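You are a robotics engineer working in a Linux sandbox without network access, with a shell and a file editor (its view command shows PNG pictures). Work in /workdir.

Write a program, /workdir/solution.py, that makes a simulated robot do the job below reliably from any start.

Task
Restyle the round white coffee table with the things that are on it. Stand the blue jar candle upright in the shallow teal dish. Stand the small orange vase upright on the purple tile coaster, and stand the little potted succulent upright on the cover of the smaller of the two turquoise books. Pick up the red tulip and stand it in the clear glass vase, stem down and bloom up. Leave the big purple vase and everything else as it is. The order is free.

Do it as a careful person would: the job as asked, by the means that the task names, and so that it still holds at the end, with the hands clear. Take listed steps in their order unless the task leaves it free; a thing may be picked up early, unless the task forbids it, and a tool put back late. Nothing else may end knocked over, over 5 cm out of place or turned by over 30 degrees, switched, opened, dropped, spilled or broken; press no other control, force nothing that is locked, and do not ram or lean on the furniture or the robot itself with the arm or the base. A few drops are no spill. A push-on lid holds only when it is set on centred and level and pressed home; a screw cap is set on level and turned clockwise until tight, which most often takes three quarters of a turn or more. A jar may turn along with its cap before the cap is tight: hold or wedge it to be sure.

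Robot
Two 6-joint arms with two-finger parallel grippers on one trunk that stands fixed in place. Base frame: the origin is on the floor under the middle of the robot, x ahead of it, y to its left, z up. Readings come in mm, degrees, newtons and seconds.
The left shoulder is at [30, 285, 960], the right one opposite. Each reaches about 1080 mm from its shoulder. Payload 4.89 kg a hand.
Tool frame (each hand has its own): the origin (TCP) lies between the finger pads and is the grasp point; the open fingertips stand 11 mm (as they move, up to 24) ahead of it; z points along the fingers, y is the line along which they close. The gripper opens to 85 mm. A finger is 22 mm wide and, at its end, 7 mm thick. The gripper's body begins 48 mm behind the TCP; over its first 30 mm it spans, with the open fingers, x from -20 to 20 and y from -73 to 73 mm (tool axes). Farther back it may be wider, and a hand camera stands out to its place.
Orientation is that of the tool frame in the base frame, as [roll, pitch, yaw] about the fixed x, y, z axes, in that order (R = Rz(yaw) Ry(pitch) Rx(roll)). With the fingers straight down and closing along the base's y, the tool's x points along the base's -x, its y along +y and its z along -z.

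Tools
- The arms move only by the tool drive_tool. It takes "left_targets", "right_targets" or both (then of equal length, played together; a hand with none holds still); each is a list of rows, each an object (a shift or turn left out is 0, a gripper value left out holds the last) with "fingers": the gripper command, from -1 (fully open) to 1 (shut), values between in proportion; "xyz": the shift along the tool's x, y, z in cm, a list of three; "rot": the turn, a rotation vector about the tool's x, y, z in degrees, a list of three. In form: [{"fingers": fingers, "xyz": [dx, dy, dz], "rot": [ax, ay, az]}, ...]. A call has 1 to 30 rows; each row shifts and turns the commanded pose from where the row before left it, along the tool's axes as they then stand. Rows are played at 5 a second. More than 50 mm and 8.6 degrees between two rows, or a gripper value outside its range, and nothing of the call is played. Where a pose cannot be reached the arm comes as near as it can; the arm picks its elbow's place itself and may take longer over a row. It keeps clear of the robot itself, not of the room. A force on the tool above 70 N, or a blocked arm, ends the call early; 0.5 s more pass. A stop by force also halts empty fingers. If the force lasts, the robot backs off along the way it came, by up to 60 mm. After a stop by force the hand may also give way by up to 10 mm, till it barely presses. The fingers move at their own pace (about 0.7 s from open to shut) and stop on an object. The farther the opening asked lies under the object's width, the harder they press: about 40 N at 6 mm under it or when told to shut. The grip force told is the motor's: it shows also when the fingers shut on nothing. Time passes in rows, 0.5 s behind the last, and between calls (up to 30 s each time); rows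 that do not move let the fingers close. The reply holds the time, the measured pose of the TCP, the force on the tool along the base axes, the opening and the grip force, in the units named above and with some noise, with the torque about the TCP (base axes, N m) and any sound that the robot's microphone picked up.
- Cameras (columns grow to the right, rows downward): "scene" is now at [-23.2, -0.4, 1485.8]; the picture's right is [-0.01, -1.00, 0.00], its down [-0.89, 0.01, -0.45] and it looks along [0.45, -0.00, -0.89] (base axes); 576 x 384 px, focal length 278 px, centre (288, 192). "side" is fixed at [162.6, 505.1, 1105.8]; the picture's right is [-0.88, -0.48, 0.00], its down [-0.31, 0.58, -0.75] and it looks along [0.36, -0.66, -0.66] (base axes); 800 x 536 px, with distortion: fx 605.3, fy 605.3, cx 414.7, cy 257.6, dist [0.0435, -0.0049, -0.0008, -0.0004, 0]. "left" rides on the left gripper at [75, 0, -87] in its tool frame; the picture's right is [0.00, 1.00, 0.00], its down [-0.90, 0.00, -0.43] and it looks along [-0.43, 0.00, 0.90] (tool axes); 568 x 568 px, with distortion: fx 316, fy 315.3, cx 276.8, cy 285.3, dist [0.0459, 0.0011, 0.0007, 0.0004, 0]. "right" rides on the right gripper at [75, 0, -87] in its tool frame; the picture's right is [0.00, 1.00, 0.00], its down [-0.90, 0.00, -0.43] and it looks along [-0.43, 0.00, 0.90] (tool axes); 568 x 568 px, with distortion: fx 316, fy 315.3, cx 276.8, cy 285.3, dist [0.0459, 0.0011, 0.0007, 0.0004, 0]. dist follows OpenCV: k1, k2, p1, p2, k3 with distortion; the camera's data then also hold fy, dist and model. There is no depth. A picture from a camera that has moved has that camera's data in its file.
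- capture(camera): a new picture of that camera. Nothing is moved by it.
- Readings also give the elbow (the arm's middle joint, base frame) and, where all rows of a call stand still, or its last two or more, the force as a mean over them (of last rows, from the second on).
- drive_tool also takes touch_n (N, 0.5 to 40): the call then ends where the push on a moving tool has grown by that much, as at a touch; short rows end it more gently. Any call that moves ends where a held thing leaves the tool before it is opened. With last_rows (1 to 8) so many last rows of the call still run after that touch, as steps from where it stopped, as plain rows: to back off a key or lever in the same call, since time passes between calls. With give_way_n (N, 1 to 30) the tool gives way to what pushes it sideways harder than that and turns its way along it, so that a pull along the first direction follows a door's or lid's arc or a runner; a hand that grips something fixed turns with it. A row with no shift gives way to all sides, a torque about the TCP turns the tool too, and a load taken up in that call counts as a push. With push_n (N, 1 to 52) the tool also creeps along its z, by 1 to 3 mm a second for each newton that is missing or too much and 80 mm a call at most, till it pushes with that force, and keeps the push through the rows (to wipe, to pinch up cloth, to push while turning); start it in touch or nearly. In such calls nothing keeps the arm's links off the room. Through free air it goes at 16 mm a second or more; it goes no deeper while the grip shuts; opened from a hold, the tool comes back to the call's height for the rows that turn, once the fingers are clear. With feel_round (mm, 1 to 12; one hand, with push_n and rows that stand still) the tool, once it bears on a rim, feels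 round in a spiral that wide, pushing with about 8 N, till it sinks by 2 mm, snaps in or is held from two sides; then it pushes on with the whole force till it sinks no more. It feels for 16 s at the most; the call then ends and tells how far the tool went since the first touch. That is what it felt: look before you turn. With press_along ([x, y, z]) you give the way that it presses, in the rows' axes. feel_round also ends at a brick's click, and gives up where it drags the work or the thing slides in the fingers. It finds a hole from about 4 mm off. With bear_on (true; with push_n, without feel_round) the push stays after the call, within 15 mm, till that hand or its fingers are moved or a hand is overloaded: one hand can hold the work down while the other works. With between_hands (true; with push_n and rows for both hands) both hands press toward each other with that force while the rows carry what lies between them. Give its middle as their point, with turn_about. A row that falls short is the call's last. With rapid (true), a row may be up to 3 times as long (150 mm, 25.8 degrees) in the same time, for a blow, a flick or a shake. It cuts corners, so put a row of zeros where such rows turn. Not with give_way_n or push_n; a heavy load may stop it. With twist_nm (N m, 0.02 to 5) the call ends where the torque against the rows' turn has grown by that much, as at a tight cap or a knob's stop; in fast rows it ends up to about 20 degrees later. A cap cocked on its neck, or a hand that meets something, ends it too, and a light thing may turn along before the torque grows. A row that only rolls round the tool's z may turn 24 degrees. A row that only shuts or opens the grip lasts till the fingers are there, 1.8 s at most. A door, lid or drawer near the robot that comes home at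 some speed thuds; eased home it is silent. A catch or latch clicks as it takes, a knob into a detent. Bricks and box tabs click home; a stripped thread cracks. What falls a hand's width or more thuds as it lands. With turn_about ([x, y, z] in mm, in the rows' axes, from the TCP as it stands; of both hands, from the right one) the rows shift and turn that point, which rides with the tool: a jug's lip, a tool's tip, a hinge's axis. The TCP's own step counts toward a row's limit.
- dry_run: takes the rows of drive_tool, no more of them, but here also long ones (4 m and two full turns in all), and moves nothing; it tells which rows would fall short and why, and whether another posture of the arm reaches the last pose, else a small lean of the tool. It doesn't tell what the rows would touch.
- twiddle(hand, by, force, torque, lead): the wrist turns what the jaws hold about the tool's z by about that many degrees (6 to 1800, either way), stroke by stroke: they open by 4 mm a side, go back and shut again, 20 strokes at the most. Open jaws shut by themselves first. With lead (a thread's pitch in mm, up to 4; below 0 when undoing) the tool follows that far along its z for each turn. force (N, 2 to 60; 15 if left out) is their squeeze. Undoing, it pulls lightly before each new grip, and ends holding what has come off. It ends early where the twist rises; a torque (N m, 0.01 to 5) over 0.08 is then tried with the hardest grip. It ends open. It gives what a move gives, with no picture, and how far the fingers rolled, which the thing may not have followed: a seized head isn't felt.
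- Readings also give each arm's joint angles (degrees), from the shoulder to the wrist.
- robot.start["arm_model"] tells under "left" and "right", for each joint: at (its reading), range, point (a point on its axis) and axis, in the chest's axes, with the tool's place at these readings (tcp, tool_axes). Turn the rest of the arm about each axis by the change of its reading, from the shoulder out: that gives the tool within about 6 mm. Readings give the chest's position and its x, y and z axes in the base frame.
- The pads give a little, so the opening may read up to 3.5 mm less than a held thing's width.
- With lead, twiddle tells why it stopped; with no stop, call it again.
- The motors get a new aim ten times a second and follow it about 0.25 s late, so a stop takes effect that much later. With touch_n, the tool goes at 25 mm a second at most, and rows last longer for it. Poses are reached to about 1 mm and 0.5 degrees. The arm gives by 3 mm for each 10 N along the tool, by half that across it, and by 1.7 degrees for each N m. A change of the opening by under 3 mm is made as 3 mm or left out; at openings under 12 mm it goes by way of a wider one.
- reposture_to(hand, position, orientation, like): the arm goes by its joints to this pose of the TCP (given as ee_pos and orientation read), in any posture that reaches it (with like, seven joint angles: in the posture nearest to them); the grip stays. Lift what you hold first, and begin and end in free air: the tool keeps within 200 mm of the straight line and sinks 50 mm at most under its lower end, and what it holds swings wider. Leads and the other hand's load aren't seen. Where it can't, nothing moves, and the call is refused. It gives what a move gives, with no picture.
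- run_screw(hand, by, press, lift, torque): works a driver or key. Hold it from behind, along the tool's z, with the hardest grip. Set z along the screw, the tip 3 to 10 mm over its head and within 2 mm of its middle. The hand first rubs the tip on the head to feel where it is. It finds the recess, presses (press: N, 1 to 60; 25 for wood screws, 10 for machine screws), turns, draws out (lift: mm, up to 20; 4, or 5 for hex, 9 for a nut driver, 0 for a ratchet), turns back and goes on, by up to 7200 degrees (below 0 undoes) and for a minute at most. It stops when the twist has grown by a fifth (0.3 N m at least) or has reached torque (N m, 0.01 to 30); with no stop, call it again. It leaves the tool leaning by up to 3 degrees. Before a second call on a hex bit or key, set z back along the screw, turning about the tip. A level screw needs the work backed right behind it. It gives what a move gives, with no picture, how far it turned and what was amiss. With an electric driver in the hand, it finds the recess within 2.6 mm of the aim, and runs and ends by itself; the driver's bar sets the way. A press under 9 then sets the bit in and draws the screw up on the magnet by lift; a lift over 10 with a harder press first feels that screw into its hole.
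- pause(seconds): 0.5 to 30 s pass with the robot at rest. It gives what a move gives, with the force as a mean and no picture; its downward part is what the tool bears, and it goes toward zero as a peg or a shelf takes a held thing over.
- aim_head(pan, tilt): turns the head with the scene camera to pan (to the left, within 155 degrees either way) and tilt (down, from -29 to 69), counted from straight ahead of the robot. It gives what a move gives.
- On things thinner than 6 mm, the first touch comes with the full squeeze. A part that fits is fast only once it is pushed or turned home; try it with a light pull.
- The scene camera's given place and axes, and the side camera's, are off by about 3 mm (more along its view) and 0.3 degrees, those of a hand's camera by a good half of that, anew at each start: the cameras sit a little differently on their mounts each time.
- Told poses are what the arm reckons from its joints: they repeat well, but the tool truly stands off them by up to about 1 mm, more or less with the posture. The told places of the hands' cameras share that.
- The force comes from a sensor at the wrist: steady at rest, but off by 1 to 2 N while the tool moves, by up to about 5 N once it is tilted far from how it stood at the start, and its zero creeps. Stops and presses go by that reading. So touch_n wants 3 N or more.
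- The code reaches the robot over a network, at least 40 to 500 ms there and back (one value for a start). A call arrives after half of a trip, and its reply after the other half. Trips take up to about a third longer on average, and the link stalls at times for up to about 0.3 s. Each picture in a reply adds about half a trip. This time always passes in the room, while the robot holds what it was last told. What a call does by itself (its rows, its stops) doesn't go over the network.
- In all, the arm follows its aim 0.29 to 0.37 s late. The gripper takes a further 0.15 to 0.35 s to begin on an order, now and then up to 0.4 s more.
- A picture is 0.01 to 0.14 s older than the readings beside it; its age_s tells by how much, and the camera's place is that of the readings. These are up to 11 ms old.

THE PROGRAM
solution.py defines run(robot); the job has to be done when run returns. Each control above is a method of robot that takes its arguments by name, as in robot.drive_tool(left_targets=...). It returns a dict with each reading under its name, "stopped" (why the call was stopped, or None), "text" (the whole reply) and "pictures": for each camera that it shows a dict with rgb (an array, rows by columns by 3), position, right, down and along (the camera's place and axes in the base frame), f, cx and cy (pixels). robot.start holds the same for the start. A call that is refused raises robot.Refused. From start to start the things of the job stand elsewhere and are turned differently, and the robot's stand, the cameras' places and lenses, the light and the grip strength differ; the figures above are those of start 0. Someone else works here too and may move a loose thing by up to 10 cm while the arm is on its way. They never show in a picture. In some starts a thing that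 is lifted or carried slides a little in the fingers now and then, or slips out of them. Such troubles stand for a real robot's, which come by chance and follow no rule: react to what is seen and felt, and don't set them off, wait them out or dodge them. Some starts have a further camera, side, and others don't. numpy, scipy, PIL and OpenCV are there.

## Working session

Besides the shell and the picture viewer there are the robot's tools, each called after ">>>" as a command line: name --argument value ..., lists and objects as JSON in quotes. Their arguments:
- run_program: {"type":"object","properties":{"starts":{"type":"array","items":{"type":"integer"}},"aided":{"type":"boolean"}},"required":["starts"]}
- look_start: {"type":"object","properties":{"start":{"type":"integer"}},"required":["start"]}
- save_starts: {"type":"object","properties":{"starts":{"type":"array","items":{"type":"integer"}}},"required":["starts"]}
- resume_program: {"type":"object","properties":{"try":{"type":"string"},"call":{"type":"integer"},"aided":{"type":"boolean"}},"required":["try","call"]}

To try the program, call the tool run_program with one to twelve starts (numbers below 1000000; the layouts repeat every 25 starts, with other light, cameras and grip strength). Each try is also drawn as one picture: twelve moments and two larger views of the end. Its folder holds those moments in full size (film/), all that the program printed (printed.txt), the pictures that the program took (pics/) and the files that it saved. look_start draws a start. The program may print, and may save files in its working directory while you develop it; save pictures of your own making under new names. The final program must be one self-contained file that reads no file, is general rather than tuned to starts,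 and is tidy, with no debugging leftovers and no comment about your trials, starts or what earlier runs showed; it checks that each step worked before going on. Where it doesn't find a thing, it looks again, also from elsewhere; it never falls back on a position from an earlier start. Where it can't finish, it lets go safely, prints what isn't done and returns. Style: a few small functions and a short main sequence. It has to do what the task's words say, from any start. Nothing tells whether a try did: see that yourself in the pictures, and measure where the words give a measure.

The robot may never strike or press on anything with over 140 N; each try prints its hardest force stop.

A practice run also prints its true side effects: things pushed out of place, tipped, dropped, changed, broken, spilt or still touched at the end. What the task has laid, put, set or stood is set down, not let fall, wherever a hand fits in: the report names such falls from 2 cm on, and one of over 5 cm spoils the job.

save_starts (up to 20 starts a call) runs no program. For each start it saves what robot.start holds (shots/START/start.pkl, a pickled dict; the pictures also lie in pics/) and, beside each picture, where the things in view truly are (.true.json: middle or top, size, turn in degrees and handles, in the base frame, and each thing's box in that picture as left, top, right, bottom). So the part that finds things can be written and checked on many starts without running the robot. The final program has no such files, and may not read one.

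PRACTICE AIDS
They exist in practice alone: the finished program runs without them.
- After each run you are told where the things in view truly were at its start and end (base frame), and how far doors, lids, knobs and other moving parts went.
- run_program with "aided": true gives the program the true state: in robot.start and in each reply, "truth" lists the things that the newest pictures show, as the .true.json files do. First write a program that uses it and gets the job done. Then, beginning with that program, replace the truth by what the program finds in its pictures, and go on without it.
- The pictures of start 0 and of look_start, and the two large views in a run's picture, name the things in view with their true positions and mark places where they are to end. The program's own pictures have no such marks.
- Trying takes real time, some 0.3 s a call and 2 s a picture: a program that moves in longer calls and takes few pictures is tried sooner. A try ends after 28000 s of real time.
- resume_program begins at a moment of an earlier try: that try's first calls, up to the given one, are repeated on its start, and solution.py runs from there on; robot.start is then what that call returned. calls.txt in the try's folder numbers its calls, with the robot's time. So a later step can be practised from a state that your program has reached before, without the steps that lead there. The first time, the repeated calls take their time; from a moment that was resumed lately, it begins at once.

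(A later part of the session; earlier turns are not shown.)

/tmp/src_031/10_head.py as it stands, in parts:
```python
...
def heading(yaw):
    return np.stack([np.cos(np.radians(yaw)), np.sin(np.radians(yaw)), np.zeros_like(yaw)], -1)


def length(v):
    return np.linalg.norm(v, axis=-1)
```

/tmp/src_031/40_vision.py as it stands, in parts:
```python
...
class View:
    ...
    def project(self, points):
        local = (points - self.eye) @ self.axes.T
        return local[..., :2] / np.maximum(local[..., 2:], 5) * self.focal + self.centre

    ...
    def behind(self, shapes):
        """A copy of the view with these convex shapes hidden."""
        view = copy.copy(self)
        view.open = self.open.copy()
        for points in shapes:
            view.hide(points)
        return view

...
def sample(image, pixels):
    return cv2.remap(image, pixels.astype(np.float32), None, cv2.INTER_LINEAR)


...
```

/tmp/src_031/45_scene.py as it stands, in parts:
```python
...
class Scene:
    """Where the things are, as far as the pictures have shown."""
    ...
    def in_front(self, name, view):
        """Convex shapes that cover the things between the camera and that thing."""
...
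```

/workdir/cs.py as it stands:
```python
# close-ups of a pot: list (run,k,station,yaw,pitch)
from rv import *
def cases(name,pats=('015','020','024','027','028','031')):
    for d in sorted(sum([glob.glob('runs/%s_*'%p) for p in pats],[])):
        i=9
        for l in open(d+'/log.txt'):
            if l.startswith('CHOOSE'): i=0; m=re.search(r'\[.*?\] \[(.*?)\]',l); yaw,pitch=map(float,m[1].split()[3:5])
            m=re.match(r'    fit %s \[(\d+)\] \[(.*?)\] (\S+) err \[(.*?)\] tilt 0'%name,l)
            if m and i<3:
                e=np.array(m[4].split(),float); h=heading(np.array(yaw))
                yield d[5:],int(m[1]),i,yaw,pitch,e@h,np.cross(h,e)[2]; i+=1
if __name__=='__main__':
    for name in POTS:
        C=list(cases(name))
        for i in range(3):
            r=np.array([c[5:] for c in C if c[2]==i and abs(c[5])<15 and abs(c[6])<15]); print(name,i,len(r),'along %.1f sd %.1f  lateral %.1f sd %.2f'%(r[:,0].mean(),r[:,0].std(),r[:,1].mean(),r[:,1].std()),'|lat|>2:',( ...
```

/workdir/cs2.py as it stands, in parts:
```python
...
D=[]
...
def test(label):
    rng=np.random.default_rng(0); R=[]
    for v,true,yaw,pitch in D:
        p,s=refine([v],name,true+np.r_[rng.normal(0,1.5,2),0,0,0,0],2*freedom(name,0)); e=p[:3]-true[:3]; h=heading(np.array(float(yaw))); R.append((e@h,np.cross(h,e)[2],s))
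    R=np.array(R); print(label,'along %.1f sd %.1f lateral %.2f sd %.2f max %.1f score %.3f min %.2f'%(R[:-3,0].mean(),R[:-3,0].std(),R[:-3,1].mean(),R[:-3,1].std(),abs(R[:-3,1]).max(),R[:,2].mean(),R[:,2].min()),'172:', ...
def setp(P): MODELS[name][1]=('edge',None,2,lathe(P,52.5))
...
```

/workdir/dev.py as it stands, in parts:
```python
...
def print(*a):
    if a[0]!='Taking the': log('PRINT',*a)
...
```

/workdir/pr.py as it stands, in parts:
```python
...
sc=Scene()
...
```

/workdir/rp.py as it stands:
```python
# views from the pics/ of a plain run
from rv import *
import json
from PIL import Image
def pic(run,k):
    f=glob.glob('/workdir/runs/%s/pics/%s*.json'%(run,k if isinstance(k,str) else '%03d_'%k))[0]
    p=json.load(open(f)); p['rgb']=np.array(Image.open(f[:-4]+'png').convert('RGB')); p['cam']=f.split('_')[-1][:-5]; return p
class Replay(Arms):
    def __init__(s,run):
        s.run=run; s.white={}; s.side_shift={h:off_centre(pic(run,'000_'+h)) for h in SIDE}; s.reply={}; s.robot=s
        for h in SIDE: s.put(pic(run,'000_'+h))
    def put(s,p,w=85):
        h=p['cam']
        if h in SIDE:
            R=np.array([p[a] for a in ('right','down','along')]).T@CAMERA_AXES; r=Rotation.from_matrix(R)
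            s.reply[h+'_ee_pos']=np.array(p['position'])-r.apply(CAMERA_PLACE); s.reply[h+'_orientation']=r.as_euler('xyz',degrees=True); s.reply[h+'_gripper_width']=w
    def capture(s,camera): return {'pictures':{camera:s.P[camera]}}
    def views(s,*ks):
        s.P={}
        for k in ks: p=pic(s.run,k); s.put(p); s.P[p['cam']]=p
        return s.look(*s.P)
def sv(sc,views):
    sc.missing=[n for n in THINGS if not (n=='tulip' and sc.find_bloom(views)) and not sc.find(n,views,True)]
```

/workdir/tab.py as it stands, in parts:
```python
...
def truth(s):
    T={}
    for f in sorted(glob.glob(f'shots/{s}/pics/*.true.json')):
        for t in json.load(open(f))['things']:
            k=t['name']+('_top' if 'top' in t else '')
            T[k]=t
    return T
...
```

```bash
cd /workdir && cat > cs3.py <<'EOF'
from cs2 import *
# radius of the strongest edge by height, both sides summed so that a lateral error cancels
H=np.arange(2,68,4.); Rr=np.arange(30,46,.1); out=[]
for v,true,yaw,pitch in D:
    g=cv2.GaussianBlur(v.rgb,(0,0),.8); mag=np.sqrt((cv2.Sobel(g,cv2.CV_32F,1,0)**2+cv2.Sobel(g,cv2.CV_32F,0,1)**2).sum(-1))*v.open
    d=v.eye[:2]-true[:2]; az=np.degrees(np.arctan2(d[1],d[0])); row=[]
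    for h in H:
        slope=.19 if h<40 else .04; rs=[]
        for s in (-1,1):
            # tangent point of a cone with that slope
            c=(Rr+slope*(v.eye[2]-402-h))/length(d); P=true[:3]*[1,1,0]+[0,0,402+h]+Rr[:,None]*heading(az+s*np.degrees(np.arccos(c)))
            m=sample(mag,v.project(P)[None])[0]; m=m*(abs(Rr-np.interp(h,[0,6,40,65],[32,35,41,42]))<2.8); rs.append(Rr[m.argmax()] if m.max()>.12 else np.nan)
        row.append(np.mean(rs))
    out.append(row)
out=np.array(out); np.set_printoptions(precision=1); print(H); print(np.nanmedian(out,0)); print(np.nanpercentile(out,75,axis=0)-np.nanpercentile(out,25,axis=0)); print((~np.isnan(out)).sum(0))
EOF
python3 cs3.py
```

```text
[ 2.  6. 10. 14. 18. 22. 26. 30. 34. 38. 42. 46. 50. 54. 58. 62. 66.]
[34.4 35.2 35.8 36.5 37.2 38.2 39.  39.9 40.6 41.3 41.4 41.5 41.4 41.3 41.3 41.3 40.7]
[0.9 0.9 1.  1.  1.2 1.1 1.  1.  0.9 1.  0.9 0.9 1.  1.  1.  0.8 1.6]
[62 62 62 62 62 62 62 62 62 62 62 62 62 62 62 62 58]/workdir/cs3.py:11: RuntimeWarning: invalid value encountered in arccos
  c=(Rr+slope*(v.eye[2]-402-h))/length(d); P=true[:3]*[1,1,0]+[0,0,402+h]+Rr[:,None]*heading(az+s*np.degrees(np.arccos(c)))
```

```bash
cd /workdir && cat > cs4.py <<'EOF'
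from cs2 import *
V=[[(0, 32), (6, 35), (40, 40.7), (65.3, 41.3)],[(0,32),(6,35.2),(38,41.4),(65.3,41.4)],[(0,32),(6,35.2),(38,41.4),(65.3,41.9)],[(0,32),(6,35),(40,41.2),(55,42),(65.3,42)],[(0,32),(6,35),(38,41.2),(62,42),(65.3,41)]]
def load(st,pats):
    D[:-3]=[]
    for run,k,i,yaw,pitch,*_ in cases(name,pats):
        if i in st:
            v=lv(run,k); sc=Scene(); sc.at=at(run,k); true=np.r_[np.array(v.truth[name]['centre'],float)+[0,0,.5],0,0,0]; sc.at[name]=true
            D.insert(0,(v.behind(sc.in_front(name,v)),true,yaw,pitch))
for st,pats in (((2,),('024','027','028','031')),((2,),('015','020')),((1,),('024','027','028','031'))):
    load(st,pats); print(st,len(D))
    for j,P in enumerate(V): setp(P); test(j)
EOF
export OMP_NUM_THREADS=1 OPENBLAS_NUM_THREADS=1; time python3 cs4.py
```

```text
(2,) 62
0 along -0.5 sd 2.7 lateral -0.02 sd 0.74 max 3.2 score 0.476 min 0.38 172: [2.1 3.1 2. ]
1 along -0.1 sd 2.7 lateral -0.12 sd 0.76 max 3.4 score 0.475 min 0.39 172: [1.9 2.9 1.6]
2 along 0.3 sd 2.6 lateral -0.13 sd 0.77 max 3.7 score 0.476 min 0.38 172: [1.9 1.3 0.9]
3 along -0.1 sd 2.6 lateral -0.08 sd 0.75 max 3.4 score 0.473 min 0.38 172: [1.7 3.1 2. ]
4 along 0.3 sd 2.8 lateral -0.24 sd 0.89 max 3.2 score 0.477 min 0.38 172: [1.5 2.8 3.1]
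(2,) 28
0 along -0.5 sd 2.5 lateral 0.09 sd 0.73 max 1.7 score 0.457 min 0.40 172: [2.1 3.1 2.1]
1 along -0.4 sd 2.8 lateral 0.25 sd 0.85 max 2.5 score 0.455 min 0.40 172: [2.  2.4 1.6]
2 along -0.2 sd 2.4 lateral 0.06 sd 0.82 max 1.8 score 0.453 min 0.39 172: [2.  2.4 0.9]
3 along -0.2 sd 2.4 lateral -0.07 sd 0.83 max 1.8 score 0.450 min 0.39 172: [1.7 3.  0.9]
4 along 0.1 sd 2.2 lateral -0.27 sd 0.71 max 1.7 score 0.451 min 0.37 172: [1.4 0.9 3.1]
(1,) 66
0 along -0.8 sd 3.4 lateral -0.15 sd 1.13 max 5.3 score 0.468 min 0.32 172: [2.1 3.2 2. ]
1 along -0.5 sd 3.4 lateral -0.25 sd 1.26 max 5.7 score 0.455 min 0.32 172: [2.  2.9 1.6]
2 along -0.1 sd 3.3 lateral -0.23 sd 1.19 max 5.9 score 0.455 min 0.31 172: [1.7 1.5 0.9]
3 along -0.3 sd 3.4 lateral -0.25 sd 1.17 max 5.3 score 0.455 min 0.30 172: [1.7 3.2 0.8]
4 along -0.6 sd 3.6 lateral -0.19 sd 1.28 max 5.7 score 0.455 min 0.31 172: [1.4 2.8 3.1]
real	0m42.194s
user	0m40.884s
sys	0m2.299s
```

```bash
cd /workdir && md5sum solution.py solution_032.py
```

```text
97bc2bcdb9b137dbac23d11d94a25ea3  solution.py
97bc2bcdb9b137dbac23d11d94a25ea3  solution_032.py
```

>>> run_program --starts '[184,185,186,187,188,189,190,191,192,193,194,195]'

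```text
start 184: the program ran to its end; ended at 293 s after 148 calls; force stops 0; side effects: none; picture: runs/034_start184/film.png
truly, at the start (base frame, mm): jar candle middle [749.0, -101.0, 444.0], turned -29.0 degrees; teal dish middle [654.0, 137.0, 418.0], turned 80.0 degrees; small orange vase middle [906.0, 95.0, 502.0], turned -90.0 degrees; tile coaster middle [687.0, 293.0, 408.0], turned 4.0 degrees; succulent middle [786.0, -270.0, 454.0], turned -90.0 degrees; Sea Glass book middle [911.0, 115.0, 445.0], turned -94.0 degrees; red tulip middle [512.0, -10.0, 421.0], turned -90.0 degrees; glass vase middle [676.0, -253.0, 512.0], turned 91.0 degrees; Coastal Houses book middle [876.0, 135.0, 419.0], turned -88.0 degrees
truly, at the end (base frame, mm): jar candle middle [653.0, 138.0, 450.0], turned -28.0 degrees; teal dish middle [654.0, 137.0, 418.0], turned 80.0 degrees; small orange vase middle [689.0, 293.0, 462.0], turned -23.0 degrees; tile coaster middle [687.0, 293.0, 408.0], turned 4.0 degrees; succulent middle [890.0, 97.0, 506.0], turned 175.0 degrees; Sea Glass book middle [911.0, 115.0, 445.0], turned -94.0 degrees; red tulip middle [683.0, -253.0, 589.0], turned -28.0 degrees
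Taking the orange vase
Taking the candle
Taking the succulent
Taking the tulip
All four things stand in their places.

start 185: the program ran to its end; ended at 301 s after 149 calls; force stops 0; side effects: none; picture: runs/034_start185/film.png
truly, at the start (base frame, mm): jar candle middle [653.0, -113.0, 444.0], turned -21.0 degrees; teal dish middle [515.0, 101.0, 418.0], turned -90.0 degrees; small orange vase middle [800.0, 91.0, 502.0], turned -90.0 degrees; tile coaster middle [568.0, 291.0, 408.0], turned -95.0 degrees; succulent middle [680.0, -274.0, 454.0], turned -90.0 degrees; Sea Glass book middle [805.0, 111.0, 445.0], turned -94.0 degrees; red tulip middle [406.0, -14.0, 421.0], turned -90.0 degrees; glass vase top [556.0, -258.0, 414.0], turned 3.0 degrees; glass vase middle [556.0, -258.0, 512.0], turned 3.0 degrees; Coastal Houses book middle [770.0, 131.0, 419.0], turned -88.0 degrees; flowering branch middle [803.0, -108.0, 676.0], turned -90.0 degrees; purple vase middle [800.0, -130.0, 540.0], turned -90.0 degrees
truly, at the end (base frame, mm): jar candle middle [516.0, 104.0, 450.0], turned -25.0 degrees; teal dish middle [515.0, 101.0, 418.0], turned -90.0 degrees; small orange vase middle [567.0, 289.0, 462.0], turned -57.0 degrees; tile coaster middle [568.0, 291.0, 408.0], turned -95.0 degrees; succulent middle [789.0, 112.0, 506.0], turned 150.0 degrees; Sea Glass book middle [805.0, 111.0, 445.0], turned -94.0 degrees; red tulip middle [559.0, -278.0, 587.0], turned -58.0 degrees
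Taking the orange vase
Taking the candle
Taking the succulent
Taking the tulip
All four things stand in their places.

start 186: the program ran to its end; ended at 250 s after 138 calls; force stops 0; side effects: none; picture: runs/034_start186/film.png
truly, at the start (base frame, mm): jar candle middle [686.0, -31.0, 444.0], turned 68.0 degrees; teal dish middle [568.0, 155.0, 418.0], turned -90.0 degrees; small orange vase middle [853.0, 145.0, 502.0], turned -90.0 degrees; tile coaster middle [581.0, 326.0, 408.0], turned -177.0 degrees; succulent middle [733.0, -220.0, 454.0], turned -90.0 degrees; Sea Glass book middle [858.0, 165.0, 445.0], turned -94.0 degrees; red tulip middle [459.0, 40.0, 421.0], turned -90.0 degrees; glass vase top [603.0, -180.0, 414.0], turned -90.0 degrees; flowering branch middle [856.0, -54.0, 676.0], turned -90.0 degrees; glass vase middle [603.0, -180.0, 512.0], turned -90.0 degrees; purple vase middle [853.0, -76.0, 540.0], turned -90.0 degrees; Coastal Houses book middle [823.0, 185.0, 419.0], turned -88.0 degrees
truly, at the end (base frame, mm): jar candle middle [568.0, 156.0, 450.0], turned 68.0 degrees; teal dish middle [568.0, 155.0, 418.0], turned -90.0 degrees; small orange vase middle [579.0, 321.0, 462.0], turned -91.0 degrees; tile coaster middle [581.0, 326.0, 408.0], turned -177.0 degrees; succulent middle [828.0, 170.0, 506.0], turned -175.0 degrees; Sea Glass book middle [858.0, 165.0, 445.0], turned -94.0 degrees; red tulip middle [609.0, -197.0, 586.0], turned -61.0 degrees
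Taking the orange vase
Taking the candle
Taking the succulent
Taking the tulip
All four things stand in their places.

start 187: the program ran to its end; ended at 328 s after 139 calls; force stops 0; side effects: none; picture: runs/034_start187/film.png
truly, at the start (base frame, mm): jar candle middle [555.0, -39.0, 444.0], turned 19.0 degrees; teal dish middle [515.0, 106.0, 418.0], turned -90.0 degrees; small orange vase middle [800.0, 96.0, 502.0], turned -90.0 degrees; tile coaster middle [550.0, 251.0, 408.0], turned -90.0 degrees; succulent middle [680.0, -269.0, 454.0], turned -90.0 degrees; Sea Glass book middle [805.0, 116.0, 445.0], turned -94.0 degrees; red tulip middle [406.0, -9.0, 421.0], turned -90.0 degrees; glass vase top [544.0, -206.0, 414.0], turned 161.0 degrees; flowering branch middle [803.0, -103.0, 676.0], turned -90.0 degrees; glass vase middle [544.0, -206.0, 512.0], turned 161.0 degrees; purple vase middle [800.0, -125.0, 540.0], turned -90.0 degrees; Coastal Houses book middle [770.0, 136.0, 419.0], turned -88.0 degrees
truly, at the end (base frame, mm): jar candle middle [514.0, 108.0, 450.0], turned 20.0 degrees; teal dish middle [515.0, 106.0, 418.0], turned -90.0 degrees; small orange vase middle [550.0, 251.0, 462.0], turned -126.0 degrees; tile coaster middle [550.0, 251.0, 408.0], turned -90.0 degrees; succulent middle [788.0, 116.0, 506.0], turned -160.0 degrees; Sea Glass book middle [805.0, 116.0, 445.0], turned -94.0 degrees; red tulip middle [552.0, -206.0, 589.0], turned -35.0 degrees
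Taking the orange vase
Taking the candle
Taking the succulent
Taking the tulip
All four things stand in their places.

start 188: the program ran to its end; ended at 257 s after 138 calls; force stops 0; side effects: none; picture: runs/034_start188/film.png
truly, at the start (base frame, mm): jar candle middle [527.0, -27.0, 444.0], turned 75.0 degrees; teal dish middle [515.0, 143.0, 418.0], turned -90.0 degrees; small orange vase middle [800.0, 133.0, 502.0], turned -90.0 degrees; tile coaster middle [528.0, 305.0, 408.0], turned -70.0 degrees; succulent middle [680.0, -232.0, 454.0], turned -90.0 degrees; Sea Glass book middle [805.0, 153.0, 445.0], turned -94.0 degrees; red tulip middle [390.0, 54.0, 421.0], turned -89.0 degrees; flowering branch middle [803.0, -66.0, 676.0], turned -90.0 degrees; glass vase middle [541.0, -175.0, 512.0], turned 91.0 degrees; purple vase middle [800.0, -88.0, 540.0], turned -90.0 degrees; Coastal Houses book middle [770.0, 173.0, 419.0], turned -88.0 degrees
truly, at the end (base frame, mm): jar candle middle [516.0, 145.0, 450.0], turned 75.0 degrees; teal dish middle [515.0, 143.0, 418.0], turned -90.0 degrees; small orange vase middle [525.0, 301.0, 462.0], turned -90.0 degrees; tile coaster middle [528.0, 305.0, 408.0], turned -70.0 degrees; succulent middle [779.0, 154.0, 506.0], turned -154.0 degrees; Sea Glass book middle [805.0, 153.0, 445.0], turned -94.0 degrees; red tulip middle [546.0, -193.0, 587.0], turned -57.0 degrees
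Taking the orange vase
Taking the candle
Taking the succulent
Taking the tulip
All four things stand in their places.

start 189: the program ran to its end; ended at 288 s after 138 calls; force stops 0; side effects: none; picture: runs/034_start189/film.png
truly, at the start (base frame, mm): jar candle middle [606.0, -26.0, 444.0], turned -143.0 degrees; teal dish middle [565.0, 122.0, 418.0], turned -90.0 degrees; small orange vase middle [850.0, 112.0, 502.0], turned -90.0 degrees; tile coaster middle [600.0, 267.0, 408.0], turned -90.0 degrees; succulent middle [730.0, -253.0, 454.0], turned -90.0 degrees; Sea Glass book middle [855.0, 132.0, 445.0], turned -94.0 degrees; red tulip middle [456.0, 7.0, 421.0], turned -90.0 degrees; glass vase middle [606.0, -168.0, 512.0], turned -162.0 degrees; purple vase middle [850.0, -109.0, 540.0], turned -90.0 degrees; flowering branch middle [853.0, -87.0, 676.0], turned -90.0 degrees; Coastal Houses book middle [820.0, 152.0, 419.0], turned -88.0 degrees
truly, at the end (base frame, mm): jar candle middle [564.0, 123.0, 450.0], turned -143.0 degrees; teal dish middle [565.0, 122.0, 418.0], turned -90.0 degrees; small orange vase middle [601.0, 266.0, 462.0], turned -122.0 degrees; tile coaster middle [600.0, 267.0, 408.0], turned -90.0 degrees; succulent middle [825.0, 133.0, 506.0], turned -160.0 degrees; Sea Glass book middle [855.0, 132.0, 445.0], turned -94.0 degrees; red tulip middle [616.0, -184.0, 587.0], turned -39.0 degrees
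Taking the orange vase
Taking the candle
Taking the succulent
Taking the tulip
All four things stand in their places.

start 190: the program ran to its end; ended at 285 s after 138 calls; force stops 0; side effects: none; picture: runs/034_start190/film.png
truly, at the start (base frame, mm): jar candle middle [560.0, -39.0, 444.0], turned 124.0 degrees; teal dish middle [515.0, 119.0, 418.0], turned -90.0 degrees; small orange vase middle [800.0, 109.0, 502.0], turned -90.0 degrees; tile coaster middle [546.0, 284.0, 408.0], turned 72.0 degrees; succulent middle [680.0, -256.0, 454.0], turned -90.0 degrees; Sea Glass book middle [805.0, 129.0, 445.0], turned -94.0 degrees; red tulip middle [406.0, 4.0, 421.0], turned -90.0 degrees; glass vase top [560.0, -216.0, 414.0], turned 94.0 degrees; glass vase middle [560.0, -216.0, 512.0], turned 94.0 degrees; Coastal Houses book middle [770.0, 149.0, 419.0], turned -88.0 degrees; purple vase middle [800.0, -112.0, 540.0], turned -90.0 degrees; flowering branch middle [803.0, -90.0, 676.0], turned -90.0 degrees
truly, at the end (base frame, mm): jar candle middle [514.0, 121.0, 450.0], turned 125.0 degrees; teal dish middle [515.0, 119.0, 418.0], turned -90.0 degrees; small orange vase middle [547.0, 284.0, 462.0], turned -55.0 degrees; tile coaster middle [546.0, 284.0, 408.0], turned 72.0 degrees; succulent middle [788.0, 127.0, 506.0], turned 167.0 degrees; Sea Glass book middle [805.0, 129.0, 445.0], turned -94.0 degrees; red tulip middle [563.0, -236.0, 587.0], turned -51.0 degrees
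Taking the orange vase
Taking the candle
Taking the succulent
Taking the tulip
All four things stand in their places.

start 191: the program ran to its end; ended at 391 s after 166 calls; force stops 0; side effects: none; picture: runs/034_start191/film.png
truly, at the start (base frame, mm): jar candle middle [742.0, -98.0, 444.0], turned 123.0 degrees; teal dish middle [647.0, 105.0, 418.0], turned -90.0 degrees; small orange vase middle [932.0, 95.0, 502.0], turned -90.0 degrees; tile coaster middle [682.0, 250.0, 408.0], turned -90.0 degrees; succulent middle [812.0, -270.0, 454.0], turned -90.0 degrees; Sea Glass book middle [937.0, 115.0, 445.0], turned -94.0 degrees; red tulip middle [538.0, -10.0, 421.0], turned -90.0 degrees; glass vase middle [682.0, -230.0, 512.0], turned -90.0 degrees; Coastal Houses book middle [902.0, 135.0, 419.0], turned -88.0 degrees; flowering branch middle [935.0, -104.0, 676.0], turned -90.0 degrees
truly, at the end (base frame, mm): jar candle middle [646.0, 108.0, 450.0], turned 123.0 degrees; teal dish middle [647.0, 105.0, 418.0], turned -90.0 degrees; small orange vase middle [684.0, 248.0, 462.0], turned -119.0 degrees; tile coaster middle [682.0, 250.0, 408.0], turned -90.0 degrees; succulent middle [939.0, 116.0, 506.0], turned 89.0 degrees; Sea Glass book middle [937.0, 115.0, 445.0], turned -94.0 degrees; red tulip middle [689.0, -247.0, 587.0], turned -54.0 degrees
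Taking the orange vase
Taking the candle
Taking the succulent
Taking the succulent
Taking the tulip
All four things stand in their places.

start 192: the program ran to its end; ended at 261 s after 140 calls; force stops 0; side effects: none; picture: runs/034_start192/film.png
truly, at the start (base frame, mm): jar candle middle [608.0, -177.0, 444.0], turned 175.0 degrees; teal dish middle [565.0, 27.0, 418.0], turned -90.0 degrees; small orange vase middle [850.0, 17.0, 502.0], turned -90.0 degrees; tile coaster middle [615.0, 199.0, 408.0], turned -52.0 degrees; succulent middle [730.0, -348.0, 454.0], turned -90.0 degrees; Sea Glass book middle [855.0, 37.0, 445.0], turned -94.0 degrees; red tulip middle [456.0, -88.0, 421.0], turned -90.0 degrees; glass vase middle [600.0, -308.0, 512.0], turned -90.0 degrees; flowering branch middle [853.0, -182.0, 676.0], turned -90.0 degrees; purple vase middle [850.0, -204.0, 540.0], turned -90.0 degrees; Coastal Houses book middle [820.0, 57.0, 419.0], turned -88.0 degrees
truly, at the end (base frame, mm): jar candle middle [566.0, 28.0, 450.0], turned 159.0 degrees; teal dish middle [565.0, 27.0, 418.0], turned -90.0 degrees; small orange vase middle [617.0, 200.0, 462.0], turned -69.0 degrees; tile coaster middle [615.0, 199.0, 408.0], turned -52.0 degrees; succulent middle [854.0, 37.0, 506.0], turned 170.0 degrees; Sea Glass book middle [855.0, 37.0, 445.0], turned -94.0 degrees; red tulip middle [604.0, -326.0, 587.0], turned -62.0 degrees
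Taking the orange vase
Taking the candle
Taking the succulent
Taking the tulip
All four things stand in their places.

start 193: the program ran to its end; ended at 255 s after 138 calls; force stops 0; side effects: none; picture: runs/034_start193/film.png
truly, at the start (base frame, mm): jar candle middle [581.0, -34.0, 444.0], turned -128.0 degrees; teal dish middle [565.0, 105.0, 418.0], turned -90.0 degrees; small orange vase middle [850.0, 95.0, 502.0], turned -90.0 degrees; tile coaster middle [578.0, 255.0, 408.0], turned 4.0 degrees; succulent middle [730.0, -270.0, 454.0], turned -90.0 degrees; Sea Glass book middle [855.0, 115.0, 445.0], turned -94.0 degrees; red tulip middle [456.0, -10.0, 421.0], turned -90.0 degrees; glass vase middle [594.0, -221.0, 512.0], turned -61.0 degrees; flowering branch middle [853.0, -104.0, 676.0], turned -90.0 degrees; purple vase middle [850.0, -126.0, 540.0], turned -90.0 degrees; Coastal Houses book middle [820.0, 135.0, 419.0], turned -88.0 degrees
truly, at the end (base frame, mm): jar candle middle [566.0, 106.0, 450.0], turned -127.0 degrees; teal dish middle [565.0, 105.0, 418.0], turned -90.0 degrees; small orange vase middle [576.0, 255.0, 462.0], turned -123.0 degrees; tile coaster middle [578.0, 255.0, 408.0], turned 4.0 degrees; succulent middle [823.0, 116.0, 506.0], turned -161.0 degrees; Sea Glass book middle [855.0, 115.0, 445.0], turned -94.0 degrees; red tulip middle [601.0, -224.0, 589.0], turned -23.0 degrees
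Taking the orange vase
Taking the candle
Taking the succulent
Taking the tulip
All four things stand in their places.

start 194: the program ran to its end; ended at 273 s after 150 calls; force stops 0; side effects: none; picture: runs/034_start194/film.png
truly, at the start (base frame, mm): jar candle middle [652.0, -108.0, 444.0], turned 14.0 degrees; teal dish middle [515.0, 105.0, 418.0], turned -90.0 degrees; small orange vase middle [800.0, 95.0, 502.0], turned -90.0 degrees; tile coaster middle [545.0, 258.0, 408.0], turned -160.0 degrees; succulent middle [680.0, -270.0, 454.0], turned -90.0 degrees; Sea Glass book middle [805.0, 115.0, 445.0], turned -94.0 degrees; red tulip middle [406.0, -10.0, 421.0], turned -90.0 degrees; glass vase middle [550.0, -230.0, 512.0], turned -90.0 degrees; purple vase middle [800.0, -126.0, 540.0], turned -90.0 degrees; flowering branch middle [803.0, -104.0, 676.0], turned -90.0 degrees; Coastal Houses book middle [770.0, 135.0, 419.0], turned -88.0 degrees
truly, at the end (base frame, mm): jar candle middle [515.0, 105.0, 450.0], turned 22.0 degrees; teal dish middle [515.0, 105.0, 418.0], turned -90.0 degrees; small orange vase middle [545.0, 255.0, 462.0], turned -120.0 degrees; tile coaster middle [545.0, 258.0, 408.0], turned -160.0 degrees; succulent middle [793.0, 114.0, 506.0], turned 175.0 degrees; Sea Glass book middle [805.0, 115.0, 445.0], turned -94.0 degrees; red tulip middle [557.0, -234.0, 589.0], turned -27.0 degrees
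Taking the orange vase
Taking the candle
Taking the succulent
Taking the tulip
All four things stand in their places.

start 195: the program ran to its end; ended at 290 s after 148 calls; force stops 0; side effects: none; picture: runs/034_start195/film.png
truly, at the start (base frame, mm): jar candle middle [594.0, -187.0, 444.0], turned -70.0 degrees; teal dish middle [565.0, -22.0, 418.0], turned -90.0 degrees; small orange vase middle [850.0, -32.0, 502.0], turned -90.0 degrees; tile coaster middle [609.0, 152.0, 408.0], turned 98.0 degrees; succulent middle [730.0, -397.0, 454.0], turned -90.0 degrees; Sea Glass book middle [855.0, -12.0, 445.0], turned -94.0 degrees; red tulip middle [456.0, -137.0, 421.0], turned -90.0 degrees; glass vase middle [594.0, -329.0, 512.0], turned -74.0 degrees; flowering branch middle [853.0, -231.0, 676.0], turned -90.0 degrees; purple vase middle [850.0, -253.0, 540.0], turned -90.0 degrees; Coastal Houses book middle [820.0, 8.0, 419.0], turned -88.0 degrees
truly, at the end (base frame, mm): jar candle middle [565.0, -20.0, 450.0], turned -70.0 degrees; teal dish middle [565.0, -22.0, 418.0], turned -90.0 degrees; small orange vase middle [613.0, 152.0, 462.0], turned -66.0 degrees; tile coaster middle [609.0, 152.0, 408.0], turned 98.0 degrees; succulent middle [858.0, -13.0, 506.0], turned -169.0 degrees; Sea Glass book middle [855.0, -12.0, 445.0], turned -94.0 degrees; red tulip middle [607.0, -331.0, 593.0], turned -41.0 degrees; glass vase middle [594.0, -329.0, 512.0], turned -74.0 degrees
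Taking the orange vase
Taking the candle
Taking the succulent
Taking the tulip
All four things stand in their places.
```

```bash
cd /workdir && md5sum solution.py && python3 -m py_compile solution.py && echo compiles && wc -l solution.py && grep -nE "open\(|truth|pickle|imread|imwrite|np\.load|\.save\(" solution.py; ls runs | tail -14
```

```text
97bc2bcdb9b137dbac23d11d94a25ea3  solution.py
compiles
1105 solution.py
033_start182
033_start183
034_start184
034_start185
034_start186
034_start187
034_start188
034_start189
034_start190
034_start191
034_start192
034_start193
034_start194
034_start195
```

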